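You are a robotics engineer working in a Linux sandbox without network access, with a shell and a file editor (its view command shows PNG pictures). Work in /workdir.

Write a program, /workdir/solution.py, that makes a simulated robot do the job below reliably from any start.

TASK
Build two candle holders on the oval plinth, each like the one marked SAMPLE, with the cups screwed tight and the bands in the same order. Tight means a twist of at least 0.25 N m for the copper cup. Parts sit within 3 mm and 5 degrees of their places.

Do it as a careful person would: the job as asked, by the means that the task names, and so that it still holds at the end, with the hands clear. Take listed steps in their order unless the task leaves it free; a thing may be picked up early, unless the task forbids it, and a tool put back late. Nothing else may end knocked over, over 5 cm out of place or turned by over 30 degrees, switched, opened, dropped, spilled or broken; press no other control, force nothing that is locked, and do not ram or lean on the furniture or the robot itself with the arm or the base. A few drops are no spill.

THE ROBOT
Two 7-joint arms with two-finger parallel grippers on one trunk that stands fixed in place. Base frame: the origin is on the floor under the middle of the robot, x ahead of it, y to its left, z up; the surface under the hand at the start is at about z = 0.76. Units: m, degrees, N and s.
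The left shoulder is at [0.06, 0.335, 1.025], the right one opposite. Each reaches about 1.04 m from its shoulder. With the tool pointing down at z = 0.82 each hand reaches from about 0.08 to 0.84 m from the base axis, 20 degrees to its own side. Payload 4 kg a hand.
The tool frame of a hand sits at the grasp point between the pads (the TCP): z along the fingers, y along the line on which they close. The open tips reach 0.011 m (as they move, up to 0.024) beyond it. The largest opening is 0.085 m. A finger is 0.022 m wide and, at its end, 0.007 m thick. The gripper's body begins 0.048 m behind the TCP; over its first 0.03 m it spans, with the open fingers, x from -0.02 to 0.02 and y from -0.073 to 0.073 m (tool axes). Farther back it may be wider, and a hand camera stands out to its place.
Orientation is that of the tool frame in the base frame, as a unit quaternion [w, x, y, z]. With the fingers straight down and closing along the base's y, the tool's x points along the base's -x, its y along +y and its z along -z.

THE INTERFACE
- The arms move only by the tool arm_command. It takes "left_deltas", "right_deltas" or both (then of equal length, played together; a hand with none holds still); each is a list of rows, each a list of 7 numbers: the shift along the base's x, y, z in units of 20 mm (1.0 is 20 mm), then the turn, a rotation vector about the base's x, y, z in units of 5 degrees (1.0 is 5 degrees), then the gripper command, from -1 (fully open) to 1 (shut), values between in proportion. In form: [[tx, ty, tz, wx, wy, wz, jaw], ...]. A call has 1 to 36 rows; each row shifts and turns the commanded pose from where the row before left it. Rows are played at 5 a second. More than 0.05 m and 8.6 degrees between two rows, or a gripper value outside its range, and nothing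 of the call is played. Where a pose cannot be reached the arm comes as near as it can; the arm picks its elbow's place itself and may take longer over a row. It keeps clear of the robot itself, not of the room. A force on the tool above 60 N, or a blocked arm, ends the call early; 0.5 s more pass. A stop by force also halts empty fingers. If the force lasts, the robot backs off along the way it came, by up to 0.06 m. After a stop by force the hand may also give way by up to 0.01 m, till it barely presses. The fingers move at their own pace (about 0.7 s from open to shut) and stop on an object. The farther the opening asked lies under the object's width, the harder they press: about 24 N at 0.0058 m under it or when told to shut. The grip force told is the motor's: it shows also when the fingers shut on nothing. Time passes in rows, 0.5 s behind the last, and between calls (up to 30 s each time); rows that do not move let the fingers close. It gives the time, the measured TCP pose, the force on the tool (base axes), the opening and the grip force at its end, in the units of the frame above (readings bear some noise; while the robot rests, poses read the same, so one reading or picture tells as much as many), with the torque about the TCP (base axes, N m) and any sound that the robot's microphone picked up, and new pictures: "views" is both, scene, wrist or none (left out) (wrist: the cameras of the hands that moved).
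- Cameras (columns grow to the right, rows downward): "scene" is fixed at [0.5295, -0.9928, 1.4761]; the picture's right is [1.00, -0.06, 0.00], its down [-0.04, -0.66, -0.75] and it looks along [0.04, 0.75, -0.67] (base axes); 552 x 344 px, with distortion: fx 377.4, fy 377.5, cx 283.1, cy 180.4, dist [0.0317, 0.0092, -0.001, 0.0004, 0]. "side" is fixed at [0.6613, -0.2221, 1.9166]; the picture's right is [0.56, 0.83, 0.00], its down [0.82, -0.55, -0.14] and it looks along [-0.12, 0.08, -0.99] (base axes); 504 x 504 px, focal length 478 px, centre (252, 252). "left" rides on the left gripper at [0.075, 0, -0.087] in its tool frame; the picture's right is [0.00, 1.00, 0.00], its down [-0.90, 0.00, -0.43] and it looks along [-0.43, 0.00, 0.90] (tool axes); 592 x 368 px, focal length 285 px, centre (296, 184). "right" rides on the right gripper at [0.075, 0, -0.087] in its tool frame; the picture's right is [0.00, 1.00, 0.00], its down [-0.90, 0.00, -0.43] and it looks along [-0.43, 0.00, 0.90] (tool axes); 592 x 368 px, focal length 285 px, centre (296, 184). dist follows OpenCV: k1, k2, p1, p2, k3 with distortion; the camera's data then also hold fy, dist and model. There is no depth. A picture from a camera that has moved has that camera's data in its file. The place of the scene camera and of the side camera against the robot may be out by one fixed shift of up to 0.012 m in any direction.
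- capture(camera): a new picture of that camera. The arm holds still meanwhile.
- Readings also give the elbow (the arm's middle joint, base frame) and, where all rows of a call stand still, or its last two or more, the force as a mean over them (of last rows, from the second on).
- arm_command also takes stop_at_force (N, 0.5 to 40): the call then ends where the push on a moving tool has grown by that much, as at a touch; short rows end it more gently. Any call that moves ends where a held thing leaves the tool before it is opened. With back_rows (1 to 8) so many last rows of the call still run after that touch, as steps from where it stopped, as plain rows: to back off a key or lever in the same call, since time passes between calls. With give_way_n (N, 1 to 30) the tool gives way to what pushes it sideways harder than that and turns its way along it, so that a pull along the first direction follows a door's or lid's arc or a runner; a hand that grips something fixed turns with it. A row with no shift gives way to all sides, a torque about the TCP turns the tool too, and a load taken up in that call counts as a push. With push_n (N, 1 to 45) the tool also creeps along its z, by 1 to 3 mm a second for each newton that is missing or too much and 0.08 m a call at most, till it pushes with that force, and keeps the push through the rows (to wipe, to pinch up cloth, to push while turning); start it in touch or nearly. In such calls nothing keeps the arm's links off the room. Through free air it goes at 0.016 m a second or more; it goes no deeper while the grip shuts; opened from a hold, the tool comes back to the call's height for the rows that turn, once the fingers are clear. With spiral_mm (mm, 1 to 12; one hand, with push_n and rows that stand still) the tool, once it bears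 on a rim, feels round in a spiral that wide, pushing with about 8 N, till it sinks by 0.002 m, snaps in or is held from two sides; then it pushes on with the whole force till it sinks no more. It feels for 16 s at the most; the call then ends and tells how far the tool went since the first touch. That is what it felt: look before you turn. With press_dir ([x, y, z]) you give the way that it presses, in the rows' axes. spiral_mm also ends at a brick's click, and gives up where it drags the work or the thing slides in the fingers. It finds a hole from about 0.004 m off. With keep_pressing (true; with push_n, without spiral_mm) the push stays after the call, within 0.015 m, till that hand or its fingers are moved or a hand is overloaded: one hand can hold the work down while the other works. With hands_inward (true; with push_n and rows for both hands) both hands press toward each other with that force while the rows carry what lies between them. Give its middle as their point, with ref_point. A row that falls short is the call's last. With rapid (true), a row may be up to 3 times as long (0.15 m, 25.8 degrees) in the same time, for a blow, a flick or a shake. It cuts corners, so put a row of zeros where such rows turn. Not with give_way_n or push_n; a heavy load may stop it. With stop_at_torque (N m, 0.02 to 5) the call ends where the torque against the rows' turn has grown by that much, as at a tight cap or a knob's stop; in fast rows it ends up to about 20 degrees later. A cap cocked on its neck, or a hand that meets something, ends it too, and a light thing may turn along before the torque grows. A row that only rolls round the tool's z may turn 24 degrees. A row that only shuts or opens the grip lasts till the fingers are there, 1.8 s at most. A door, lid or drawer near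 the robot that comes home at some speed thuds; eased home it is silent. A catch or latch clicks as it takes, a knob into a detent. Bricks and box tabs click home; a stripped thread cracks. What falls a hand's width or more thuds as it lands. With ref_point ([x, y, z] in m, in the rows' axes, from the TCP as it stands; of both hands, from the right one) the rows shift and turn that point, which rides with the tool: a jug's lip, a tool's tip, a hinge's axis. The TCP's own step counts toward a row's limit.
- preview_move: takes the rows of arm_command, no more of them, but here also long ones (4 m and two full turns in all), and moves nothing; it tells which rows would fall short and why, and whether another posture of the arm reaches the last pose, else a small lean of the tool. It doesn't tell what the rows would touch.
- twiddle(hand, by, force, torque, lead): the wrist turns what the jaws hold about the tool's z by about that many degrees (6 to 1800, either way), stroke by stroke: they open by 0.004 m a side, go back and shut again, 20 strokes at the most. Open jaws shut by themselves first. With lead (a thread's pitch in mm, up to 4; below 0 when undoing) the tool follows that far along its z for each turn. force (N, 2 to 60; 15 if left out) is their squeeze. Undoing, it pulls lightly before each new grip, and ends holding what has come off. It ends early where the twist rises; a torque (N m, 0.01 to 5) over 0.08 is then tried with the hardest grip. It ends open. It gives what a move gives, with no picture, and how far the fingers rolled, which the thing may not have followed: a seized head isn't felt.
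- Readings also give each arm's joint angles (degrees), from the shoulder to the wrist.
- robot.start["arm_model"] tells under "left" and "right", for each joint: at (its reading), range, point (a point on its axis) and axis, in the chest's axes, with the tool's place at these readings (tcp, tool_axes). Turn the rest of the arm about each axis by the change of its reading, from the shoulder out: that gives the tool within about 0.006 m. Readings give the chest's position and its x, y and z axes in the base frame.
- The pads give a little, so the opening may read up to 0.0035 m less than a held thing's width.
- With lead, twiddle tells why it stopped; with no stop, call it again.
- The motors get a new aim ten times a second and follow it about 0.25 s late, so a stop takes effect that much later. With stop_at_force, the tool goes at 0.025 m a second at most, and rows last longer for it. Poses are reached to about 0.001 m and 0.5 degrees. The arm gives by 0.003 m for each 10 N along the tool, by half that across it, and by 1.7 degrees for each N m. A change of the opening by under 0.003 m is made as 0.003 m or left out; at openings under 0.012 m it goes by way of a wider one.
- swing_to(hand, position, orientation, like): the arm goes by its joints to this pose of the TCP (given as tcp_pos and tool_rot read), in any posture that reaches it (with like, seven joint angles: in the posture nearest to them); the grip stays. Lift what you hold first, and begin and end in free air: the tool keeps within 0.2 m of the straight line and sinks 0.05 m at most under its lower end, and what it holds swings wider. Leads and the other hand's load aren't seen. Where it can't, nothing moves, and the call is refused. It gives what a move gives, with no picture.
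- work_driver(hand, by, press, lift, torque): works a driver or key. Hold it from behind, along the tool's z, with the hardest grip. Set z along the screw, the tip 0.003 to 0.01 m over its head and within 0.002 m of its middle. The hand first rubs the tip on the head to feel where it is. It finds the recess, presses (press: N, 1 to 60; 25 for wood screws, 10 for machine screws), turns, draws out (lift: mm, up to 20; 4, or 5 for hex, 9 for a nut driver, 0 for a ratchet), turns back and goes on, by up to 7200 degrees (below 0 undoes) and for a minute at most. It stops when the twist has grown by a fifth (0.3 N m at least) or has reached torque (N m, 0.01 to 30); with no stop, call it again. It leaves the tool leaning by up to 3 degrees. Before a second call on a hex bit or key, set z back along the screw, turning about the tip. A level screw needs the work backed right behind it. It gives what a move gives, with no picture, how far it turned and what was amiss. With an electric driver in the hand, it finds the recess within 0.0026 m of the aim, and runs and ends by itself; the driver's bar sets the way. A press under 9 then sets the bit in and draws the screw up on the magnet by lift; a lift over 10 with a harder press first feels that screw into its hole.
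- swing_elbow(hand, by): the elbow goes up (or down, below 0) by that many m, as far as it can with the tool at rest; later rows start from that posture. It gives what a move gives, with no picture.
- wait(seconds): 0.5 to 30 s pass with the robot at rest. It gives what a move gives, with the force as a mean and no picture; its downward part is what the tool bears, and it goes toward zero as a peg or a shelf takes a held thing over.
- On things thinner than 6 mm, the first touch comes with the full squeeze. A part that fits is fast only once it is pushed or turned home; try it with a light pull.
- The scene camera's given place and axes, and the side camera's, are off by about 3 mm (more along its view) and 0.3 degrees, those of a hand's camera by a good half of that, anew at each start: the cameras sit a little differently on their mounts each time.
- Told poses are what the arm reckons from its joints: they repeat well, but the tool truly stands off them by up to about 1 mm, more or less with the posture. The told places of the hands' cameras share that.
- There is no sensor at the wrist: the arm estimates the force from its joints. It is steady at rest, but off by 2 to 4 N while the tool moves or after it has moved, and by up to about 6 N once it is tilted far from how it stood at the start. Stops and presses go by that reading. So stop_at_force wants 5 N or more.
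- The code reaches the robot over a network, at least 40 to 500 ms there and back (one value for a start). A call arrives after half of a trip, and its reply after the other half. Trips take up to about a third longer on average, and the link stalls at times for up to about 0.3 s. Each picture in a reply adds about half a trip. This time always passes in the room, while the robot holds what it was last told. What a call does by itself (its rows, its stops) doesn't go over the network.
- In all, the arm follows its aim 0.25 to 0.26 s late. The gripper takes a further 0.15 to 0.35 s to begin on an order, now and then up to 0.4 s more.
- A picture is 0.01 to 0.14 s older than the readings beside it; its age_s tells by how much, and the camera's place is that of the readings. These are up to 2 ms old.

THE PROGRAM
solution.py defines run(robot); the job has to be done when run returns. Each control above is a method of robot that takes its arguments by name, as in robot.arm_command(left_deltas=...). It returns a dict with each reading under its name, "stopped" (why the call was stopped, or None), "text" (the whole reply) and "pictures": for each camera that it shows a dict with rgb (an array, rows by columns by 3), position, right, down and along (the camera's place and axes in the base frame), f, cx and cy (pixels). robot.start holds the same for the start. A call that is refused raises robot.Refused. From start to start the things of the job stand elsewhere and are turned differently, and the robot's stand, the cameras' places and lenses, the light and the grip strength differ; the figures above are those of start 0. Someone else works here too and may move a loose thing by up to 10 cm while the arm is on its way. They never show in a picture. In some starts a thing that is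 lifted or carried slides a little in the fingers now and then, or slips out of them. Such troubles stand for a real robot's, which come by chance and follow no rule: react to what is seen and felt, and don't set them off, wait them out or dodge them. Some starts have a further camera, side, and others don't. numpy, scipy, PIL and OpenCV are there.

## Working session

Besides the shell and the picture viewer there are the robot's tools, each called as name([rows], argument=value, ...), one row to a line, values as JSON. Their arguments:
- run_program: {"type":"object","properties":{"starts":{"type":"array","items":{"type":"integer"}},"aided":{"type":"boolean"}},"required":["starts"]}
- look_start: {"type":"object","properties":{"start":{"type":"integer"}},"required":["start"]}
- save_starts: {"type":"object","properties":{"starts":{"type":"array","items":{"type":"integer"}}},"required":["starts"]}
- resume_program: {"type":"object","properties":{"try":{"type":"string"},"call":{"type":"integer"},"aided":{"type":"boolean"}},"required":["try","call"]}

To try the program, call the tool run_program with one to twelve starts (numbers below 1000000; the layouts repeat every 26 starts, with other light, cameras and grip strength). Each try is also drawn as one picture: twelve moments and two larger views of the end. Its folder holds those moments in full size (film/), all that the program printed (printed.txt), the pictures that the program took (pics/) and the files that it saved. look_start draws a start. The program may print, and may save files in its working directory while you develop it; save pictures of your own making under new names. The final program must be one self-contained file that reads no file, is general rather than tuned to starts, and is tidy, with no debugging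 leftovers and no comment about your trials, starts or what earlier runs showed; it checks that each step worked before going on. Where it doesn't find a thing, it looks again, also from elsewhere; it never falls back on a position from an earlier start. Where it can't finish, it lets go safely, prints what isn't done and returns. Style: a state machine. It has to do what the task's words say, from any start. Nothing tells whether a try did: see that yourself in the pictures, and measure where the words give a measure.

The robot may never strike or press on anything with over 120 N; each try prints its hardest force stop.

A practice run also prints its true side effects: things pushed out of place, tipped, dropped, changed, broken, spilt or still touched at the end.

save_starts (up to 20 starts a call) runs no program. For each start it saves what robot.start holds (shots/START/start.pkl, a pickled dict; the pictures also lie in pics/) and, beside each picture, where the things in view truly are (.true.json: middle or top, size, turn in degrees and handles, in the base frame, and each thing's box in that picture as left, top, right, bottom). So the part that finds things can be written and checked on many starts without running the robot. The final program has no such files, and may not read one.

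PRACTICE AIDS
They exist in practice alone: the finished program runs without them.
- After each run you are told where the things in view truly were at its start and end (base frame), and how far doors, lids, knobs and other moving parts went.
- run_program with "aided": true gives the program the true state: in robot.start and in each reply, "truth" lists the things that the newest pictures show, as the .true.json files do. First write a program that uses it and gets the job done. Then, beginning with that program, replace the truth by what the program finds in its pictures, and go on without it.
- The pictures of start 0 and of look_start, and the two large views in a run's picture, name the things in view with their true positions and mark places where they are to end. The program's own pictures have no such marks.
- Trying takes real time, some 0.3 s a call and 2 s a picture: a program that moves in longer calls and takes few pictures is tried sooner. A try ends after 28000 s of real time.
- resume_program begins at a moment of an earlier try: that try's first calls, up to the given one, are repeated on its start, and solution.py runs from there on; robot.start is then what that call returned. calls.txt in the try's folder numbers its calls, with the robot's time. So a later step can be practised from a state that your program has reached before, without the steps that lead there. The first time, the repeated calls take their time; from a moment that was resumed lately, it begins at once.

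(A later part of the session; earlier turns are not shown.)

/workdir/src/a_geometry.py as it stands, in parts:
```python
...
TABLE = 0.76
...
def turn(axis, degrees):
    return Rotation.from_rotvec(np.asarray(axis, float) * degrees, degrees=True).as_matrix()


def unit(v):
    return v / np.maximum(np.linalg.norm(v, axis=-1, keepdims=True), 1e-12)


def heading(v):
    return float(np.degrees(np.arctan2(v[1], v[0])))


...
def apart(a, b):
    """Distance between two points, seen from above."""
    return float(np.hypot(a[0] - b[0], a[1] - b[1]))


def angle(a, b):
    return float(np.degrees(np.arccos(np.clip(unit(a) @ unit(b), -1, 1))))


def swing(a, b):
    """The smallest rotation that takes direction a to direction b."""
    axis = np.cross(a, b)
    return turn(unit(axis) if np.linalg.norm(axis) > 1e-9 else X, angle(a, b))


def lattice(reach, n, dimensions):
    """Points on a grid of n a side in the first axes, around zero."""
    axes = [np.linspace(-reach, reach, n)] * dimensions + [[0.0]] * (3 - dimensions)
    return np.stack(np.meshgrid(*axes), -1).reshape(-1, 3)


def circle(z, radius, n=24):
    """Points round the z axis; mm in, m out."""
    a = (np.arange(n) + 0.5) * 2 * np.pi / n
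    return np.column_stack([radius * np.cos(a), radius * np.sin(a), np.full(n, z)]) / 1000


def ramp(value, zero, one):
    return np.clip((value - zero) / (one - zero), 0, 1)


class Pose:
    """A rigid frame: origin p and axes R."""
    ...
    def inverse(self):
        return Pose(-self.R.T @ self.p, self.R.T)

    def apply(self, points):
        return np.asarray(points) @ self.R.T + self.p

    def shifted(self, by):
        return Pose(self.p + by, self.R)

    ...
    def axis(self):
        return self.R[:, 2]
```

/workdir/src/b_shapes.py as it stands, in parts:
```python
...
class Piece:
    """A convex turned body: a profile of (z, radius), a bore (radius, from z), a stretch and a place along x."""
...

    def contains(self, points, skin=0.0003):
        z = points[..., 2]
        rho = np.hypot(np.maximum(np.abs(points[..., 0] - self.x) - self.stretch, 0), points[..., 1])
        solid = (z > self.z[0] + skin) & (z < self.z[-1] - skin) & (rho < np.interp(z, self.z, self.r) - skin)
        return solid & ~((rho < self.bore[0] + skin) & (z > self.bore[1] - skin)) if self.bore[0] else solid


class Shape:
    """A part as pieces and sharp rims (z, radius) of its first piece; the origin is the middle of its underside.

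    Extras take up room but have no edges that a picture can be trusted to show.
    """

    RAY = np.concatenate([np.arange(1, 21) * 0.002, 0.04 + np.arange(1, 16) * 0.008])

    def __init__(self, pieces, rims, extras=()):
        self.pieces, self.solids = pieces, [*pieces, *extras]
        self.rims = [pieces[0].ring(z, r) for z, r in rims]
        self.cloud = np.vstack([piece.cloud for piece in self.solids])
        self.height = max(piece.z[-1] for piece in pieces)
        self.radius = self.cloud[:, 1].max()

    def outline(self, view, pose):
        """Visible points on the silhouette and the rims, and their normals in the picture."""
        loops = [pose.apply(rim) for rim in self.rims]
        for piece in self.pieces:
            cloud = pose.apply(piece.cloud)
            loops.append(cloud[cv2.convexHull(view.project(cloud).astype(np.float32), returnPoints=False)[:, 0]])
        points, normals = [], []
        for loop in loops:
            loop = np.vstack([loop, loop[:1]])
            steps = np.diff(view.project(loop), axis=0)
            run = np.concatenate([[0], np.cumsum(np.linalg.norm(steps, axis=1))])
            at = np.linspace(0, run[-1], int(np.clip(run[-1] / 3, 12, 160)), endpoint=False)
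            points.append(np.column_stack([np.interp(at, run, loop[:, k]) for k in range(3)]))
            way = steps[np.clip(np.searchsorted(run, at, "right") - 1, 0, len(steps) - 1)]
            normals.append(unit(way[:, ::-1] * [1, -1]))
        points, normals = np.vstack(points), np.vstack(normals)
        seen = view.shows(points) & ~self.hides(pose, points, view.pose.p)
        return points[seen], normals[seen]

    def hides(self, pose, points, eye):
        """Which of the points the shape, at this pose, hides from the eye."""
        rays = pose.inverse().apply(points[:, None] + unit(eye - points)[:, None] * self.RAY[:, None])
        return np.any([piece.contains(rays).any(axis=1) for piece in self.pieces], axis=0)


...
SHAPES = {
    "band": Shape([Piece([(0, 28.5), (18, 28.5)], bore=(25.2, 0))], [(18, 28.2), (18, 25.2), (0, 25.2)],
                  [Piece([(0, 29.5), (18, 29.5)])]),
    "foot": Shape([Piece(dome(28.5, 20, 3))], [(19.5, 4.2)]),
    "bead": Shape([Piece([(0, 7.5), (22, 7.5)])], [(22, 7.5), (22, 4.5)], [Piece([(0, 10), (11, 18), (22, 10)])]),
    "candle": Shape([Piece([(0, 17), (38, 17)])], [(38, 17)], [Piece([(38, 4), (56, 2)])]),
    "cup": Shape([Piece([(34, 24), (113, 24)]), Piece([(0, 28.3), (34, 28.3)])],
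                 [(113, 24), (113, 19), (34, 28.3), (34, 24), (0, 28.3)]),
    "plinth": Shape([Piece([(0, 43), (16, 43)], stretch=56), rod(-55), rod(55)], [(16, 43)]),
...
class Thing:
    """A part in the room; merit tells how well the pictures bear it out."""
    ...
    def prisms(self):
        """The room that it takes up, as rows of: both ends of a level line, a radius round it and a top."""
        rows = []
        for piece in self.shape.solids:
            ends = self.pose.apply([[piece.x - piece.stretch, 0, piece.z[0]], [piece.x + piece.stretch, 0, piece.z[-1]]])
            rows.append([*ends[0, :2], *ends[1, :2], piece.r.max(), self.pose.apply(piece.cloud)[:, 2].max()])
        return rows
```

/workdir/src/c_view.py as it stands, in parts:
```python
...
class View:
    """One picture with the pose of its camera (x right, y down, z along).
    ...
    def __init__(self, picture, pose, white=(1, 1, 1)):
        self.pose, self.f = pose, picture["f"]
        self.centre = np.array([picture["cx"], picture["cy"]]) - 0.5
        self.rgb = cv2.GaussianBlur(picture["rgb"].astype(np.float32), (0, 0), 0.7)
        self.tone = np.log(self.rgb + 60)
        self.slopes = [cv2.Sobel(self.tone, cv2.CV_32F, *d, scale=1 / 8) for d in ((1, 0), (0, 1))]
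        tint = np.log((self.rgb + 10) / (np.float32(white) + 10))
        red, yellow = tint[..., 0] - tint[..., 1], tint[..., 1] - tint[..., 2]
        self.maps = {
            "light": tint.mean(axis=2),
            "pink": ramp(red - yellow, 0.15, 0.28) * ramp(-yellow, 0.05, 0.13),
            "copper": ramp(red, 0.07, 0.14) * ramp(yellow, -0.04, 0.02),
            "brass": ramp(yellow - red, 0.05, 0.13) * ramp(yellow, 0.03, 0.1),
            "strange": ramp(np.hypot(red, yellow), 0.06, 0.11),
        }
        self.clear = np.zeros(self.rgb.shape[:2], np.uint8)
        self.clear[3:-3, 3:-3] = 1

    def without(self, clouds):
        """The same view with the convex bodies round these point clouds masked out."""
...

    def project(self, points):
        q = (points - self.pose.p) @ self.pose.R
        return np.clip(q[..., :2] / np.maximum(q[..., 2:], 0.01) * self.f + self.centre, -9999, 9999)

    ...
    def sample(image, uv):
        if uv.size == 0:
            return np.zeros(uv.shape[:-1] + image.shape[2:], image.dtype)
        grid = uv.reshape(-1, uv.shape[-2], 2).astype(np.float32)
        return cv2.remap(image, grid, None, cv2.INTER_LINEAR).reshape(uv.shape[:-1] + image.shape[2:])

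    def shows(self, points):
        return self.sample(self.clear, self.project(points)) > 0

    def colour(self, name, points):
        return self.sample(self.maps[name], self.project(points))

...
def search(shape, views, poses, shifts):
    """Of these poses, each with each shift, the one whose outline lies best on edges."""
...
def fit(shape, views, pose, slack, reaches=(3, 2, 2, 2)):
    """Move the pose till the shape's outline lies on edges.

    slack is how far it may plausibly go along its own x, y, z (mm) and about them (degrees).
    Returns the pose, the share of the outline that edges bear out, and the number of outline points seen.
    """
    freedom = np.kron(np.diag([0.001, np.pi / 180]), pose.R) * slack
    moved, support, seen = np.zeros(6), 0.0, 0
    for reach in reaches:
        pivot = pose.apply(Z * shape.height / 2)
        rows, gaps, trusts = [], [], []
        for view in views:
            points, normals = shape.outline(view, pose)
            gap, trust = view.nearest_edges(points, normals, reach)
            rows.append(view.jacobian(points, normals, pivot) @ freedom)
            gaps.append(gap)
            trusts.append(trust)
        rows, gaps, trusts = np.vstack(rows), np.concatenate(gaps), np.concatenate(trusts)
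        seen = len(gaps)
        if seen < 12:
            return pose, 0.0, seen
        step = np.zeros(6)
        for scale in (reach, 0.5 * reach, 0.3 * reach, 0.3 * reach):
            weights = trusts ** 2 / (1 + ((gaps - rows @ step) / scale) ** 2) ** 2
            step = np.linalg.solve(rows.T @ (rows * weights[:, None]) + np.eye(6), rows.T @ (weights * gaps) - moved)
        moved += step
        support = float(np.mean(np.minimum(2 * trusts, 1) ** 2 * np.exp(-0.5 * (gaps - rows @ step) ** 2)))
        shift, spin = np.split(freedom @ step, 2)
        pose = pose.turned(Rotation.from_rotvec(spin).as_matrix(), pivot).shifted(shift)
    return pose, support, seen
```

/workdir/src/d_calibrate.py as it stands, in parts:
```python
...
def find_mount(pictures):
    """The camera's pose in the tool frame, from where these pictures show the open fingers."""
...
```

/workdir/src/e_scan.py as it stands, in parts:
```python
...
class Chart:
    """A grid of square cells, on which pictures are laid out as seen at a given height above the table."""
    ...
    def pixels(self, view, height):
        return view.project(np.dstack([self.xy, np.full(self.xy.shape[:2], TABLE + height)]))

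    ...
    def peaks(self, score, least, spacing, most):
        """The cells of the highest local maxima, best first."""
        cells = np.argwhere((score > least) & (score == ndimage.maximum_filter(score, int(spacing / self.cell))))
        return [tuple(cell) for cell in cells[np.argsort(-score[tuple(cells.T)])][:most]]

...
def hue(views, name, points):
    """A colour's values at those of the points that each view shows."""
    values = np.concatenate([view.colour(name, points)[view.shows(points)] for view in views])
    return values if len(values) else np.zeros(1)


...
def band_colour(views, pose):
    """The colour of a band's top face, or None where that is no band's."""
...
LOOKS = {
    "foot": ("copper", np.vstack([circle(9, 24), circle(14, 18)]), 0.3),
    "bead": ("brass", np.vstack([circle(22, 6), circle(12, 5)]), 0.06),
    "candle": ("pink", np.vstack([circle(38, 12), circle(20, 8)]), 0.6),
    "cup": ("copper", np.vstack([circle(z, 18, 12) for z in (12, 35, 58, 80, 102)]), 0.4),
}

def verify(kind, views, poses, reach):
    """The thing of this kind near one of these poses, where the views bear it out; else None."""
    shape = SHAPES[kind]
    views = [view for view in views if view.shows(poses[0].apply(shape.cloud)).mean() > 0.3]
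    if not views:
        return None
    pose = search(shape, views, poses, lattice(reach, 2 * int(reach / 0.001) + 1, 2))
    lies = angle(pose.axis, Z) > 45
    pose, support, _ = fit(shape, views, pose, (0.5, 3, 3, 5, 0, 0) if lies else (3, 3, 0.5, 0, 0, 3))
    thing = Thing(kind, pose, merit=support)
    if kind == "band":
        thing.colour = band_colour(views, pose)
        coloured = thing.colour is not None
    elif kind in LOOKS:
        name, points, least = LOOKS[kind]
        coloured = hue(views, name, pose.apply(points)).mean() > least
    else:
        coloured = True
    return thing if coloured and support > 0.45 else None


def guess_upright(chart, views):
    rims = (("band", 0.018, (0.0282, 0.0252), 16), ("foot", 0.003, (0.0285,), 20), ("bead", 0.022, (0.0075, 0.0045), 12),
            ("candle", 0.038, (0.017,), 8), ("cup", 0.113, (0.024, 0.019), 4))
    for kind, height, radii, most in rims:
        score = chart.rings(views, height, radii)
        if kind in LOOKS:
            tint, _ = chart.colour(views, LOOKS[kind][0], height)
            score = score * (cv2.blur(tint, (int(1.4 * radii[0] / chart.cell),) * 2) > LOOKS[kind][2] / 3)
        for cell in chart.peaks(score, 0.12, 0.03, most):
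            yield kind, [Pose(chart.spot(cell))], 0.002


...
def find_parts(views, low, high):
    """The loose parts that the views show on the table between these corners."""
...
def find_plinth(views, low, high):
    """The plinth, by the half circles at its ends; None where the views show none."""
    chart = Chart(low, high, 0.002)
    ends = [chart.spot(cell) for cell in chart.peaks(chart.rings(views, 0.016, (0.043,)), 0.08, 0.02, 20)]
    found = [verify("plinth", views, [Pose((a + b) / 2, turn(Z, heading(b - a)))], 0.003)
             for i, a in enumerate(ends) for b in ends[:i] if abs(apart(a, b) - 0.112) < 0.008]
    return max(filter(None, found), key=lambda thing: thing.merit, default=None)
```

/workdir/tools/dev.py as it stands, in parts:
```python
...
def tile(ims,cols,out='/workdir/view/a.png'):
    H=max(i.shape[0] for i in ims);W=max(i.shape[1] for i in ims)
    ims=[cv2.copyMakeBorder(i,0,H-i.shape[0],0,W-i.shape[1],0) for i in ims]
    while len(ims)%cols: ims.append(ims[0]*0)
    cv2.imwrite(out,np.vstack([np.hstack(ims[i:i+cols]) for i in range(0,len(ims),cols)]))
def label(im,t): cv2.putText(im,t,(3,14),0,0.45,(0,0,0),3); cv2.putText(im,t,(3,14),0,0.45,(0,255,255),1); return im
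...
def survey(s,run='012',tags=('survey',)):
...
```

View /workdir/view/a.png

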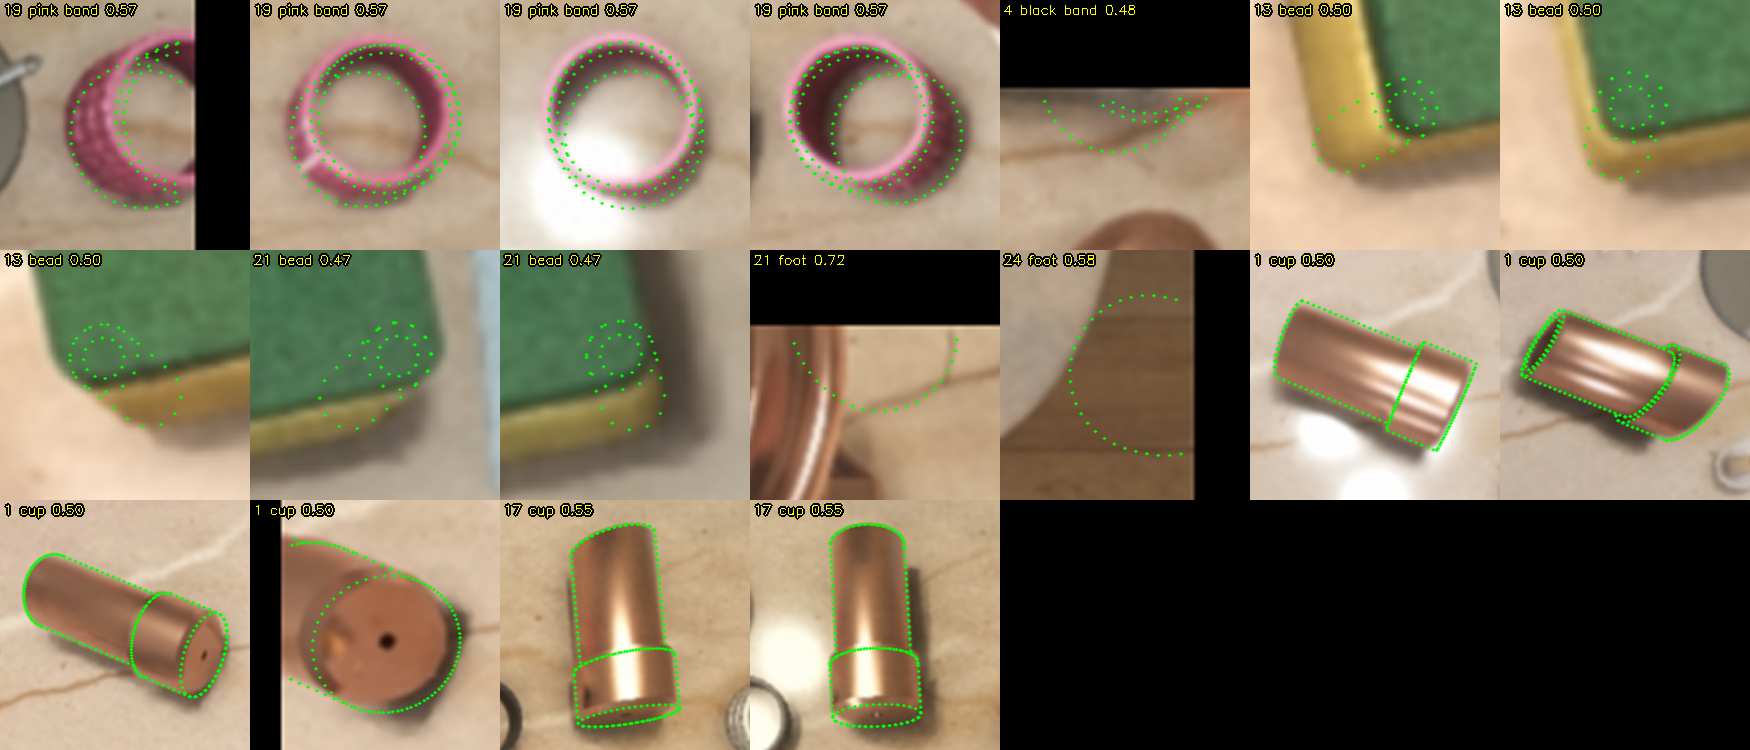

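```bash
cd /workdir && python3 - <<'E'
import pickle,numpy as np
S=pickle.load(open('shots/0/start.pkl','rb'))
for n in ('left','right'):
    m=S['arm_model'][n]; print(n,{k:v for k,v in m.items() if k!='joints'})
    for j in m['joints']: print('  ',j)
print(S.keys())
for s in (1,):
    L=pickle.load(open(f'runs/012_start{s}/log.pkl','rb'))
    for e in L: print(e['tag'],e['hand'],e['q'])
E
grep -h -i "preview\|reach" runs/00[5-9]_start0/printed.txt | head -8 | cut -c1-400; cat tools/explib.py | head -40
```

```text
left {'at': [-0.98, 12.9, -29.57, 84.38, 6.36, 84.34, 151.41], 'range': [[-175.0, 175.0], [-126.0, 126.0], [-175.0, 175.0], [2.0, 145.0], [-175.0, 175.0], [-117.0, 117.0], [-175.0, 175.0]], 'point': [[0.06, 0.33, -0.1284], [0.0599, 0.3354, 0.0], [0.1068, 0.3426, 0.2051], [0.1508, 0.3378, 0.4108], [0.3299, 0.2329, 0.3912], [0.4224, 0.1823, 0.3808], [0.4225, 0.1821, 0.2133]], 'axis': [[0.0, 0.0, -1.0], [-0.0171, 0.9999, 0.0], [0.2233, 0.0038, 0.9748], [0.466, 0.8779, -0.1102], [0.8739, -0.4762, -0.0978], [0.4785, 0.8781, 0.0001], [0.0007, -0.0003, -1.0]], 'slides': [False, False, False, False, False, False, False], 'tcp': [0.4226, 0.1821, 0.0713], 'tool_axes': [[-1.0, -0.0001, -0.0007], [-0.0001, 1.0, -0.0003], [0.0007, -0.0003, -1.0]]}
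   TXT: ['left hand out of reach, approached as far as the arm can: row 4 (row 4: joint 7 at its end (1 is at the shoulder); short by 0.011 m and 1.0 degrees)', "left joints allow a turn about the tool's z of: [0.0, -350.0]"] {'stopped': None, 'left hand out of reach, approached as far as the arm can': 'row 4 (row 4: joint 7 at its end (1 is at the shoulder); short by 0.011 m and 1.0 degrees)', "l
{'stopped': None, 'text': 'left hand would fall short: row 1, 2 (row 1: joint 7 at its end (1 is at the shoulder); short by 0.015 m and 4.0 degrees; another posture of the arm reaches the last pose)', 'left hand would fall short': 'row 1, 2 (row 1: joint 7 at its end (1 is at the shoulder); short by 0.015 m and 4.0 degrees; another posture of the arm reaches the last pose)', 'truth': [{'name': 'ov
{'stopped': None, 'text': 'every row is in reach', 'every row is in reach': '', 'truth': [{'name': 'oval plinth', 'centre': [0.658, -0.176, 0.794], 'size': [0.198, 0.086, 0.067], 'yaw': 89.0, 'tilt': 0, 'foot_top_z': [0.76, 0.827]}, {'name': 'domed foot', 'centre': [0.6, 0.228, 0.77], 'size': [0.057, 0.057, 0.02], 'yaw': -3.0, 'tilt': 0, 'foot_top_z': [0.76, 0.78]}, {'name': 'crystal bead', 'centr
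   TXT: ['left hand out of reach, approached as far as the arm can: row 3 (row 3: joint 4 at its end (1 is at the shoulder); short by 0.01 m and 0.0 degrees)']
import numpy as np, cv2, time, pickle
from scipy.spatial.transform import Rotation as Rot
np.set_printoptions(precision=4,suppress=True,linewidth=200)
DOWN=np.diag([-1.,1,-1])
def Rz(d): return Rot.from_euler('z',d,degrees=True).as_matrix()
def Ry(d): return Rot.from_euler('y',d,degrees=True).as_matrix()
def Rx(d): return Rot.from_euler('x',d,degrees=True).as_matrix()
def ori(yaw=0,pitch=0): return Rz(yaw)@Ry(-pitch)@DOWN
CAM=np.array([0.075,0,-0.087]); ALONG=np.array([-0.43,0,0.903])
class X:
    def __init__(s,robot):
        s.r=robot; s.last=robot.start; s.jaw={'left':-1,'right':-1}; s.log=[]
    def pose(s,h):
        q=s.last[h+'_tool_rot']; return np.array(s.last[h+'_tcp_pos']),Rot.from_quat([q[1],q[2],q[3],q[0]]).as_matrix()
    def rows(s,h,p,R=None,jaw=None,step=0.04,ang=8.0):
        p0,R0=s.pose(h)
        if R is None: R=R0
        if jaw is not None: s.jaw[h]=jaw
        d=np.array(p)-p0; w=Rot.from_matrix(R@R0.T).as_rotvec(degrees=True)
        n=int(max(1,np.ceil(np.linalg.norm(d)/step),np.ceil(np.linalg.norm(w)/ang)))
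        return [list(d/n/0.02)+list(w/n/5)+[s.jaw[h]]]*n
    def go(s,h,p,R=None,jaw=None,step=0.04,ang=8.0,quiet=False,**k):
        rows=s.rows(h,p,R,jaw,step,ang)
        for i in range(0,len(rows),36):
            s.last=s.r.arm_command(**{h+'_deltas':rows[i:i+36]},**k)
            if s.last['stopped']: break
        if not quiet: s.show(h,'go',np.array(p))
        return s.last
    def show(s,h,tag,p=None):
        L=s.last
        print(tag,h,'t=%.1f'%L['time'],'pos',np.array(L[h+'_tcp_pos']),'' if p is None else np.round((np.array(L[h+'_tcp_pos'])-p)*1000,1),'F',L[h+'_force'],'T',L[h+'_torque'],'gap',L[h+'_finger_gap'],L[h+'_gripper_force'],'q',L[h+'_joint angles'],(L['stopped'] or '')[:60], L.get('sound') or '')
    def grip(s,h,gap):
        s.jaw[h]=float(np.clip(1-2*gap/0.085,-1,1))
        s.last=s.r.arm_command(**{h+'_deltas':[[0]*6+[s.jaw[h]]]}); s.show(h,'grip')
    def cap(s,c,tag=''):
        r=s.r.capture(camera=c); s.log.append((tag,c,r)); pickle.dump(s.log,open('log.pkl','wb')); return r
    def lookat(s,h,pt,dist,yaw=0,pitch=0,tag=''):
        R=ori(yaw,pitch); p=np.array(pt)-R@ALONG*dist-R@CAM
        s.go(h,p,R); return s.cap(h,tag)
def tipz(gap): return 0.024-0.0572+np.sqrt(0.0572**2-(gap/2-0.005)**2)Traceback (most recent call last):
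  File "<stdin>", line 5, in <module>
KeyError: 'joints'
```

```bash
cd /workdir
python3 - <<'E'
s=open('/workdir/src/c_view.py').read()
s=s.replace('''        self.clear[3:-3, 3:-3] = 1
''','''        self.clear[3:-3, 3:-3] = 1
        self.blockers, self.floor = [], -np.inf
''')
s=s.replace('''    def project(self, points):''','''    def behind(self, things, floor=-np.inf):
        """The same view, blind to what these things hide and to all that is lower than floor."""
        view = copy.copy(self)
        view.blockers, view.floor = things, floor
        return view

    def project(self, points):''')
s=s.replace('''        return self.sample(self.clear, self.project(points)) > 0
''','''        seen = (self.sample(self.clear, self.project(points)) > 0) & (points[:, 2] > self.floor)
        for thing in self.blockers:
            seen[seen] = ~thing.shape.hides(thing.pose, points[seen], self.pose.p, -0.001)
        return seen
''')
open('/workdir/src/c_view.py','w').write(s)
s=open('/workdir/src/b_shapes.py').read()
s=s.replace("def contains(self, points, skin=0.0003):","def contains(self, points, skin):")
s=s.replace("~self.hides(pose, points, view.pose.p)","~self.hides(pose, points, view.pose.p, 0.0003)")
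s=s.replace('''    def hides(self, pose, points, eye):
        """Which of the points the shape, at this pose, hides from the eye."""''','''    def hides(self, pose, points, eye, skin):
        """Which of the points the shape, at this pose and less a skin, hides from the eye."""''')
s=s.replace("piece.contains(rays)","piece.contains(rays, skin)")
s=s.replace("0.04 + np.arange(1, 16) * 0.008","0.04 + np.arange(1, 31) * 0.005")
s=s.replace("Piece([(0, 28.3), (34, 28.3)])],\n                 [(113, 24), (113, 19), (34, 28.3), (34, 24), (0, 28.3)])","Piece([(0, 24.5), (4, 28.3), (34, 28.3)])],\n                 [(113, 24), (113, 19), (34, 28.3), (34, 24), (0, 24.5)])")
s=s.replace('''            ends = self.pose.apply([[piece.x - piece.stretch, 0, piece.z[0]], [piece.x + piece.stretch, 0, piece.z[-1]]])
            rows.append([*ends[0, :2], *ends[1, :2], piece.r.max(), self.pose.apply(piece.cloud)[:, 2].max()])
''','''            radius = piece.r.max()
            inset = 0 if self.upright else min(radius / 2, np.ptp(piece.z) / 2)
            a = self.pose.apply([piece.x - piece.stretch, 0, piece.z[0] + inset])
            b = self.pose.apply([piece.x + piece.stretch, 0, piece.z[-1] - inset])
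            rows.append([*a[:2], *b[:2], radius, self.pose.apply(piece.cloud)[:, 2].max()])
''')
open('/workdir/src/b_shapes.py','w').write(s)

s=open('/workdir/src/e_scan.py').read()
a=s.index('def verify'); b=s.index('def guess_upright')
s=s[:a]+'''def halo(views, thing):
    """How much of the thing's close surroundings in the pictures doesn't look like the table."""
    values = []
    for view in views:
        corners = cv2.convexHull(view.project(thing.pose.apply(thing.shape.cloud)).astype(np.float32))[:, 0]
        uv = corners + 6 * unit(corners - corners.mean(axis=0))
        values += list(view.sample(view.maps["strange"], uv)[view.sample(view.clear, uv) > 0])
    return float(np.mean(values)) if values else 1.0


def coloured(thing, views):
    """Whether the thing has the colours of its kind; a band is told its colour."""
    if thing.kind == "band":
        thing.colour = band_colour(views, thing.pose)
        return thing.colour is not None
    if thing.kind in LOOKS:
        name, points, least = LOOKS[thing.kind]
        return hue(views, name, thing.pose.apply(points)).mean() > least
    return True


def verify(kind, views, poses, reach):
    """The thing of this kind on the table near one of these poses, where the views bear it out; else None."""
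    shape = SHAPES[kind]
    shares = [view.shows(poses[0].apply(shape.cloud)).mean() for view in views]
    if max(shares) < 0.6:
        return None
    views = [view for view, share in zip(views, shares) if share > 0.3]
    pose = search(shape, views, poses, lattice(reach, 2 * int(reach / 0.001) + 1, 2))
    lies = angle(pose.axis, Z) > 45
    pose, support = fit(shape, views, pose, (0.5, 3, 3, 5, 0, 0) if lies else (3, 3, 0.5, 0, 0, 3))
    thing = Thing(kind, pose)
    thing.merit = support - 0.6 * max(halo(views, thing) - 0.25, 0)
    return thing if thing.merit > 0.42 and coloured(thing, views) else None


'''+s[b:]
s=s.replace("yield kind, [Pose(chart.spot(cell))], 0.002","yield kind, [Pose(chart.spot(cell))], 0.005")
s+='''

def find_clutter(views, known, low, high):
    """Prisms round whatever else looks unlike the table."""
    chart = Chart(low, high, 0.004)
    views = [view.without([thing.pose.apply(thing.shape.cloud) for thing in known]) for view in views]
    strange = ndimage.binary_opening(chart.colour(views, "strange", 0.005)[0] > 0.7, np.ones((3, 3)))
    return [[*xy, *xy, 0.008, TABLE + 0.03] for xy in chart.xy[::3, ::3][strange[::3, ::3]]]


def find_sample(views, low, high):
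    """The finished holder, by a candle high over a copper collar; its origin is the cup's underside."""
    chart, shape, guesses = Chart(low, high, 0.004), SHAPES["sample"], []
    for height in np.arange(0.045, 0.125, 0.005):
        candle, seen = chart.colour(views, "pink", height + 0.122)
        collar, _ = chart.colour(views, "copper", height + 0.012)
        score = cv2.blur(candle * (seen > 1), (7, 7)) * cv2.blur(collar, (7, 7))
        guesses += [(score[cell], Pose(chart.spot(cell) + height * Z)) for cell in chart.peaks(score, 0.2, 0.05, 2)]
    found = []
    for _, pose in sorted(guesses, key=lambda guess: -guess[0])[:8]:
        pose = search(shape, views, [pose], lattice(0.008, 9, 3))
        pose, support = fit(shape, views, pose, (3, 3, 3, 0, 0, 0))
        if all(read_bands(views, pose)):
            found.append(Thing("sample", pose, merit=support))
    return max(found, key=lambda thing: thing.merit, default=None)


def read_bands(views, pose):
    """The colours of the bands on the cup at this pose, lowest first; None where there is none to be seen."""
    colours = []
    for middle in (43, 61, 79, 97):
        points = pose.apply(np.vstack([circle(middle + up, 28.5, 48) for up in (-4, 0, 4)]))
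        values = []
        for view in views:
            facing = unit((points - pose.p) * [1, 1, 0]) @ unit((view.pose.p - pose.p) * [1, 1, 0]) > 0.65
            seen = points[facing & view.shows(points)]
            values += zip(*(view.colour(name, seen) for name in ("pink", "copper", "light")))
        pink, copper, light = np.median(values, axis=0) if len(values) > 9 else (0, 1, 0)
        colours.append("pink" if pink > 0.5 else None if copper > 0.5 else "black" if light < -0.85 else "silver")
    return colours
'''
open('/workdir/src/e_scan.py','w').write(s)
s=open('/workdir/src/c_view.py').read()
s=s.replace("Returns the pose, the share of the outline that edges bear out, and the number of outline points seen.","Returns the pose and the share of the outline that edges bear out.")
s=s.replace("moved, support, seen = np.zeros(6), 0.0, 0","moved, support = np.zeros(6), 0.0")
s=s.replace("        seen = len(gaps)\n        if seen < 12:\n            return pose, 0.0, seen","        if len(gaps) < 12:\n            return pose, 0.0")
s=s.replace("    return pose, support, seen","    return pose, support")
open('/workdir/src/c_view.py','w').write(s)
E
cat > src/f_hand.py <<'E'


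# ---------------------------------------------------------------- the hands

OPEN = 0.085


class Trouble(Exception):
    """A step didn't work."""


def tip_reach(gap):
    """How far the finger tips stand beyond the TCP at this opening."""
    return float(np.sqrt(0.0572 ** 2 - (gap / 2 - 0.005) ** 2) - 0.0332)


def slab(xs, corners, spacing):
    """Points along a closed line of (y, z) corners, at each of these x; mm in, m out."""
    corners = np.array(corners, float)
    line = np.vstack([np.linspace(a, b, int(np.linalg.norm(b - a) / spacing) + 1, endpoint=False)
                      for a, b in zip(corners, np.roll(corners, -1, axis=0))])
    return np.vstack([np.column_stack([np.full(len(line), x), line]) for x in xs]) / 1000


def finger_links(gap):
    """The links of both fingers in the tool frame, each as a cloud of points."""
    g, t = gap * 500, tip_reach(gap) * 1000
    links = [(11, [(g, t), (g + 7, t), (g + 7, t - 37.5), (g, t - 37.5)]),
             (7, [(g + 7, t - 11), (g + 13, t - 12), (g + 14, t - 38)]),
             (13, [(g + 2, t - 38), (g + 14, t - 39), (g + 33, t - 50), (g + 33, t - 70), (g + 2, t - 48)]),
             (19.5, [(g, t - 44), (g + 12, t - 50), (20, -80), (6, -76)])]
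    return [slab((-width, 0, width), corners, 9) * [1, side, 1] for width, corners in links for side in (1, -1)]


BODY = np.vstack([slab((55, 70, 85, 100), [(-24, -70), (24, -70), (24, -115), (-24, -115)], 20),
                  slab((-58, -45), [(-30, -85), (30, -85), (30, -115), (-30, -115)], 20),
                  slab((60, 80), [(-47, -135), (47, -135), (47, -160), (-47, -160)], 20),
                  circle(-68, 20, 8), *[circle(z, 48, 14) for z in range(-70, -360, -25)]])


def hand_cloud(gap):
    return np.vstack([*finger_links(gap), BODY])


class Hand:
    """One arm. A tool pose is made of a place, a direction and a roll; roll 0 has the camera facing outward."""

    def __init__(self, robot, name, readings):
        self.robot, self.name, self.readings = robot, name, readings
        self.side = 1 if name == "left" else -1
        self.shoulder = np.array([0.06, 0.335 * self.side, 1.025])
        self.opening = OPEN
        self.mount = self.white = None

    def read(self, what):
        return self.readings[f"{self.name}_{what}"]

    @property
    def pose(self):
        return Pose(self.read("tcp_pos"), Rotation.from_quat(np.roll(self.read("tool_rot"), -1)).as_matrix())

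    @property
    def gap(self):
        return self.read("finger_gap")

    def outward(self, p):
        return heading(p - self.shoulder)

    def frame(self, p, along, roll):
        return Pose(p, swing(-Z, along) @ turn(Z, self.outward(p) - self.side * roll) @ np.diag([1.0, -1, -1]))

    def roll(self, pose):
        yaw = heading(swing(pose.axis, -Z) @ pose.R[:, 0])
        return (self.side * (self.outward(pose.p) - yaw) + 145) % 360 - 145

    def strain(self, pose):
        """How near its limits the arm is at this pose: 0 at ease, up to 1, and endless beyond them."""
        upper, lower = 0.4208, 0.3143
        wrist = pose.p - 0.3095 * pose.axis - self.shoulder
        span = np.linalg.norm(wrist)
        if not 0.3 < span < 0.718 or wrist[0] < 0.18:
            return np.inf
        bend = np.arccos((span ** 2 + lower ** 2 - upper ** 2) / (2 * span * lower))
        forearm = np.cos(bend) * wrist / span - np.sin(bend) * unit(Z - wrist * wrist[2] / span ** 2)
        flex = angle(forearm, pose.axis)
        return max(ramp(span, 0.68, 0.718), ramp(flex, 95, 112), ramp(flex, 35, 10)) if flex < 112 else np.inf

    def between(self, start, end, step=0.04, degrees=7.5):
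        """Poses from start (left out) to end, rolling the way that the wrist's range allows."""
        rolls = self.roll(start), self.roll(end)
        spin = rolls[1] - rolls[0] + self.side * (self.outward(start.p) - self.outward(end.p))
        n = int(np.ceil(max(np.linalg.norm(end.p - start.p) / step,
                            np.hypot(spin, angle(start.axis, end.axis)) / degrees, 1)))
        return [self.frame(start.p + t * (end.p - start.p), unit(start.axis + t * (end.axis - start.axis)),
                           rolls[0] + t * (rolls[1] - rolls[0])) for t in np.arange(1, n + 1) / n]

    def rows(self, poses, split=True):
        rows, last = [], self.pose
        for pose in poses:
            shift = pose.p - last.p
            spin = Rotation.from_matrix(pose.R @ last.R.T).as_rotvec(degrees=True)
            n = int(max(np.linalg.norm(shift) / 0.049, np.linalg.norm(spin) / 8.5)) + 1 if split else 1
            rows += [[*map(float, shift / 0.02 / n), *map(float, spin / 5 / n), self.jaw]] * n
            last = pose
        return rows

    @property
    def jaw(self):
        return float(1 - 2 * self.opening / OPEN)

    def can_follow(self, stations):
        """Whether the robot says that the arm gets through these poses."""
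        poses = [pose for a, b in zip([self.pose, *stations], stations) for pose in self.between(a, b, 0.5, 60)]
        try:
            reply = self.robot.preview_move(**{f"{self.name}_deltas": self.rows(poses, split=False)[:36]})
        except self.robot.Refused:
            return True
        return "fall short" not in reply["text"]

    def play(self, poses, rest=0, look=False, **options):
        """Run through the poses, then stand still for some rows. Returns whether nothing stopped the arm."""
        rows = self.rows(poses) + [[0.0] * 6 + [self.jaw]] * (rest + look)
        while rows:
            chunk, rows = rows[:36], rows[36:]
            views = "wrist" if look and not rows else "none"
            self.readings.update(self.robot.arm_command(**{f"{self.name}_deltas": chunk}, views=views, **options))
            if self.readings["stopped"]:
                return False
        return True

    def go(self, poses, look=False):
        """Run through poses in free air."""
        if not self.play(poses, look=look):
            raise Trouble(f"the {self.name} arm was stopped: {self.readings['stopped']}")
        if np.linalg.norm(self.pose.p - poses[-1].p) > 0.006 or angle(self.pose.R[:, 0], poses[-1].R[:, 0]) > 4:
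            raise Trouble(f"the {self.name} arm fell short")

    def settle(self, pose):
        """Go to a pose close by, and take out what error is left."""
        self.go(self.between(self.pose, pose, 0.012))
        if np.linalg.norm(self.pose.p - pose.p) > 0.0002 or angle(self.pose.axis, pose.axis) > 0.15:
            self.go([pose])

    def feel(self, pose, step):
        """Go straight to the pose, but stop at a touch. Returns how much of the way is left."""
        left = np.inf
        while not self.play(self.between(self.pose, pose, step), stop_at_force=7):
            before, left = left, np.linalg.norm(self.pose.p - pose.p)
            if before - left < 0.002 or left < 0.002 or "force" not in self.readings["stopped"]:
                break
        return float(np.linalg.norm(self.pose.p - pose.p))

    def set_opening(self, opening):
        self.opening = opening
        self.play([], rest=1)

    def shot(self):
        return self.readings["pictures"][self.name], self.pose, self.gap

    def view(self, shot=None):
        picture, tool, gap = shot or self.shot()
        return View(picture, tool * self.mount, self.white).without([tool.apply(link) for link in finger_links(gap)])

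    def calibrate(self, pictures):
        self.mount = find_mount(pictures)
        self.white = np.median([picture["rgb"][:220:3, ::3] for picture in pictures], axis=(0, 1, 2))
E
cat > src/g_room.py <<'E'


# ---------------------------------------------------------------- keeping clear

def offsets(points, prisms):
    """How far each point is beside and above each prism."""
    start, way = prisms[:, :2], prisms[:, 2:4] - prisms[:, :2]
    flat = points[:, None, :2] - start
    along = np.clip((flat * way).sum(axis=2) / np.maximum((way * way).sum(axis=1), 1e-9), 0, 1)
    return np.linalg.norm(flat - along[..., None] * way, axis=2) - prisms[:, 4], points[:, 2:] - prisms[:, 5]


class Room:
    """Upright prisms on the table that a hand and its load keep clear of."""

    def __init__(self, things, extra=()):
        self.prisms = np.array([*(row for thing in things for row in thing.prisms()), *extra]).reshape(-1, 6)

    def near(self, points, margin):
        """Offsets between those points and prisms that may come within the margin of each other."""
        points = points[points[:, 2] < self.prisms[:, 5].max(initial=0) + margin]
        if not len(points):
            return np.zeros((2, 0))
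        low, high = points[:, :2].min(axis=0) - margin, points[:, :2].max(axis=0) + margin
        ends, radius = self.prisms[:, :4].reshape(-1, 2, 2), self.prisms[:, 4:5]
        close = np.all((ends.max(axis=1) + radius > low) & (ends.min(axis=1) - radius < high), axis=1)
        return offsets(points, self.prisms[close])

    def clearance(self, points, most=0.02):
        beside, above = self.near(points, most)
        return float(np.hypot(np.maximum(beside, 0), np.maximum(above, 0)).min(initial=most))

    def lift(self, points, margin):
        """How far the points must rise to clear everything by the margin."""
        beside, above = self.near(points, margin)
        return float(max((margin - above[beside < margin]).max(initial=0), TABLE + margin - points[:, 2].min()))

    def route(self, hand, start, goal, cloud, margin=0.014):
        """Poses that lead low over everything to the goal, or to as far above it as is clear."""
        poses = [start, *hand.between(start, goal, 0.018)]
        base = min(start.p[2], goal.p[2])
        poses = [pose.shifted(Z * (base - pose.p[2])) for pose in poses]
        lifts = np.array([self.lift(pose.apply(cloud), margin) for pose in poses])
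        last = max(lifts[-1], goal.p[2] - base)
        lifts = ndimage.maximum_filter1d(lifts, 3)
        lifts[0], lifts[-1] = max(lifts[0], start.p[2] - base), max(lifts[-1], last)
        index = np.arange(len(poses))
        lifts = (lifts - 0.02 * np.abs(index[:, None] - index)).max(axis=1)
        across = [pose.shifted(Z * lift) for pose, lift in zip(poses, lifts)]
        return [*hand.between(start, across[0], 0.015), *across, *hand.between(across[-1], poses[-1].shifted(Z * last), 0.015)]
E
cat > src/h_plan.py <<'E'


# ---------------------------------------------------------------- the holders and the choice of grips

# For each kind of part: its width where it is gripped, and the height of the finger tips over its underside.
GRIPS = {"foot": (0.057, 0.002), "bead": (0.0345, 0.004), "cup": (0.048, 0.078),
         "band": (0.058, 0.003), "candle": (0.034, 0.024)}
# Where a part that lies on its side is gripped, along its axis.
PINCHES = {"cup": 0.068, "candle": 0.026}
# Heights over the table: of each part's underside in a holder, and of the top that it has to go over or into.
SEATS = {"foot": 0.016, "bead": 0.036, "cup": 0.058, "band": 0.092, "candle": 0.151}
ENTRIES = {"foot": 0.067, "bead": 0.067, "cup": 0.067, "band": 0.171, "candle": 0.171}
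BAND_HEIGHT = 0.018
SPARE = 0.014
TILTS = {0: 0.0, 15: 0.4, 25: 1.0, 35: 3.0}
ROLLS = np.arange(-120, 166, 15)


class Step:
    """One part to go on one of the two rods (-1 or 1)."""

    def __init__(self, rod, kind, colour=None, place=0):
        self.rod, self.kind, self.colour = rod, kind, colour
        self.seat = SEATS[kind] + place * BAND_HEIGHT
        self.name = f"{colour} band" if colour else kind

    def pose(self, plinth):
        return Pose([*plinth.pose.apply(X * 0.055 * self.rod)[:2], TABLE + self.seat])

    def thing(self, plinth):
        return Thing(self.kind, self.pose(plinth), self.colour)


class Move:
    """How a hand takes a thing from start to end (poses of the thing); grip is the tool's pose in the thing's frame."""

    def __init__(self, hand, thing, grip, start, end, cost, sweep=None):
        self.hand, self.thing, self.grip, self.start, self.end = hand, thing, grip, start, end
        self.cost, self.sweep = cost, sweep
        self.width = GRIPS[thing.kind][0]

    def load(self):
        """The hand and what it holds, in the tool's frame."""
        return np.vstack([hand_cloud(self.width), self.grip.inverse().apply(self.thing.shape.cloud)])


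def grip_pose(kind, tilt, pinch=None):
    """The tool in a part's frame, leaning by tilt so that its camera rises."""
    width, low = GRIPS[kind]
    R = turn(Y, -tilt) @ np.diag([1.0, -1, -1])
    pinch = pinch or low + 0.011 * (abs(R[0, 2]) + abs(R[2, 2]))
    return Pose(Z * pinch - R[:, 2] * (tip_reach(width) - 0.011), R)


def viewpoint(seated, kind):
    """Where a held part waits, above and beside its place, for the camera to see both."""
    return seated.shifted(Z * (TABLE + ENTRIES[kind] + 0.016 - seated.p[2]) - 0.045 * seated.R[:, 0])


class Planner:
    """Weighs the ways to take up and set down a thing by reach and by the room left round the hand."""

    def __init__(self, hands, thing, others, clutter):
        self.hands, self.thing, self.others = hands, thing, others
        self.room, self.clutter = Room(others), Room([], clutter)
        self.cloud = hand_cloud(GRIPS[thing.kind][0] + SPARE)

    def cost(self, hand, tool, rise, room=None):
        strain = max(hand.strain(tool), hand.strain(tool.shifted(Z * rise)))
        if strain == np.inf or not ROLLS[0] - 5 < hand.roll(tool) < ROLLS[-1] + 10:
            return np.inf
        points = tool.apply(self.cloud)
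        gap = min((room or self.room).clearance(points), tool.apply(BODY)[:, 2].min() - TABLE)
        if gap < 0.002:
            return np.inf
        crowding = 4 * ramp(gap, 0.016, 0.002) ** 2 + 2 * ramp(self.clutter.clearance(points), 0.012, 0) ** 2
        return 0.7 * strain + crowding + 0.3 * (hand.roll(tool) / 150) ** 2

    @staticmethod
    def turns(hand, p):
        """Upright poses at p, in clockwise order, over the wrist's range."""
        return [Pose(p, turn(Z, yaw)) for yaw in sorted(hand.outward(p) - hand.side * ROLLS, reverse=True)]

    def pick(self, hand, grip):
        """The best pose to give the thing's frame for this grip, and its cost."""
        if self.thing.upright:
            starts = self.turns(hand, self.thing.pose.p)
        else:
            starts = [self.thing.pose * Pose(R=turn(Z, 0 if grip.axis[0] > 0 else 180))]
        costs = [self.cost(hand, start * grip, 0.07) for start in starts]
        return starts[np.argmin(costs)], min(costs)

    def builds(self, step, seat):
        """Moves that bring the upright thing to its seat on a holder."""
        room = Room([thing for thing in self.others if apart(thing.pose.p, seat) > 0.01])
        rise = ENTRIES[step.kind] - step.seat + (0.06 if step.kind == "candle" else 0.03)
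        for hand in self.hands:
            ends = self.turns(hand, seat)
            for tilt, dislike in TILTS.items():
                grip = grip_pose(step.kind, tilt)
                start, cost = self.pick(hand, grip)
                if cost == np.inf:
                    continue
                costs = np.array([self.cost(hand, end * grip, rise, room) for end in ends])
                runs, count = ndimage.label(costs < 3)
                for run in range(1, count + 1):
                    fit_for = np.flatnonzero(runs == run)
                    if step.kind != "cup":
                        best = fit_for[np.argmin(costs[fit_for])]
                        yield Move(hand, self.thing, grip, start, ends[best], cost + costs[best] + dislike)
                        continue
                    for trim in (0, 1, 2):
                        arc = fit_for[trim:len(fit_for) - trim]
                        if len(arc) > 4:
                            best = arc[np.argmin(costs[arc[:-3]])]
                            total = cost + costs[arc].mean() + dislike + 8 / len(arc)
                            sweep = 15.0 * (best - arc[0]), 15.0 * (best - arc[-1])
                            yield Move(hand, self.thing, grip, start, ends[best], total, sweep)

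    def stagings(self, spots):
        """Moves that stand the thing upright on one of these spots, each given with a cost."""
        kind = self.thing.kind
        if self.thing.upright:
            grips = [(grip_pose(kind, tilt), dislike) for tilt, dislike in TILTS.items()]
        else:
            grips = [(grip_pose(kind, sign * tilt, PINCHES[kind]), abs(tilt - 50) / 40)
                     for tilt in (40, 50, 60, 70, 80) for sign in (1, -1)]
        for hand in self.hands:
            for grip, dislike in grips:
                start, cost = self.pick(hand, grip)
                for spot, toll in spots if cost < np.inf else ():
                    ends = self.turns(hand, spot)
                    ends += [end * Pose(R=turn(Z, 180)) for end in ends[:5]]
                    costs = [self.cost(hand, end * grip, 0.07) for end in ends]
                    if min(costs) < np.inf:
                        yield Move(hand, self.thing, grip, start, ends[np.argmin(costs)], cost + min(costs) + dislike + toll)
E
cat > /tmp/s3.py <<'E'
exec(open('/workdir/tools/dev.py').read())
import time,collections
lo,hi=(0.33,-0.75),(0.9,0.7)
ims=[]
for s in (1,2,4,13,17,19,21,24):
    V,T=survey(s); t0=time.time()
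    F=find_parts(V,lo,hi); pl=find_plinth(V,lo,hi); C=find_clutter(V,F+[pl],lo,hi)
    print(s,'time %.1f'%(time.time()-t0),dict(collections.Counter(f.name for f in F)),'plinth',pl and round(pl.merit,2),len(C))
    print('   min merit',{k:round(min(f.merit for f in F if f.kind==k),2) for k in set(f.kind for f in F)}, 'err',round(max(min(apart(t['centre'],f.middle) for f in F+[pl]) for t in T)*1000,1))
    ch=Chart(lo,hi,0.0025); im=sum(v.sample(v.rgb*v.clear[...,None],ch.pixels(v,0.0)) for v in V)/np.maximum(sum(v.sample(v.clear,ch.pixels(v,0.0)) for v in V),1)[...,None]
    im=im[...,::-1].astype(np.uint8).copy()
    px=lambda p:(int((p[1]-lo[1])/0.0025),int((p[0]-lo[0])/0.0025))
    for c in C: cv2.circle(im,px(c),1,(255,0,0),-1)
    for r in Room(F+[pl]).prisms:
        for q in (r[:2],r[2:4]): cv2.circle(im,px(q),int(r[4]/0.0025),(0,200,0),1)
    ims.append(label(im[::-1,::-1].copy(),str(s)))
tile(ims,3)
E
python3 /tmp/s3.py
```

```text
1 time 4.2 {'candle': 2, 'silver band': 4, 'foot': 2, 'pink band': 2, 'cup': 2, 'black band': 2, 'bead': 2} plinth 0.66 1099
   min merit {'band': 0.64, 'candle': 0.8, 'cup': 0.59, 'bead': 0.57, 'foot': 0.64} err 1.3
2 time 3.8 {'candle': 2, 'foot': 2, 'silver band': 4, 'pink band': 2, 'black band': 2, 'bead': 2, 'cup': 2} plinth 0.84 1281
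   min merit {'band': 0.64, 'candle': 0.81, 'cup': 0.63, 'bead': 0.62, 'foot': 0.77} err 2.1
4 time 4.1 {'candle': 2, 'foot': 2, 'silver band': 4, 'pink band': 2, 'cup': 2, 'black band': 2, 'bead': 1} plinth 0.72 1477
   min merit {'band': 0.64, 'candle': 0.82, 'cup': 0.65, 'bead': 0.58, 'foot': 0.73} err 105.2
13 time 4.6 {'candle': 2, 'foot': 2, 'silver band': 4, 'pink band': 2, 'black band': 2, 'bead': 2, 'cup': 2} plinth 0.67 887
   min merit {'band': 0.68, 'candle': 0.83, 'cup': 0.63, 'bead': 0.53, 'foot': 0.76} err 1.1
17 time 4.4 {'candle': 2, 'pink band': 2, 'foot': 2, 'silver band': 4, 'cup': 2, 'black band': 2, 'bead': 3} plinth 0.8 1209
   min merit {'band': 0.67, 'candle': 0.89, 'cup': 0.57, 'bead': 0.46, 'foot': 0.79} err 2.1
19 time 4.4 {'candle': 2, 'foot': 2, 'silver band': 4, 'pink band': 2, 'cup': 2, 'black band': 2, 'bead': 2} plinth 0.74 1426
   min merit {'band': 0.57, 'candle': 0.83, 'cup': 0.67, 'bead': 0.56, 'foot': 0.81} err 5.5
21 time 4.0 {'candle': 2, 'foot': 2, 'pink band': 2, 'silver band': 4, 'black band': 2, 'cup': 2, 'bead': 2} plinth 0.79 796
   min merit {'band': 0.68, 'candle': 0.87, 'cup': 0.68, 'bead': 0.57, 'foot': 0.84} err 2.1
24 time 4.4 {'candle': 2, 'silver band': 4, 'foot': 2, 'pink band': 2, 'cup': 2, 'bead': 2, 'black band': 2} plinth 0.75 1128
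   min merit {'band': 0.63, 'candle': 0.83, 'cup': 0.69, 'bead': 0.68, 'foot': 0.8} err 2.1
```

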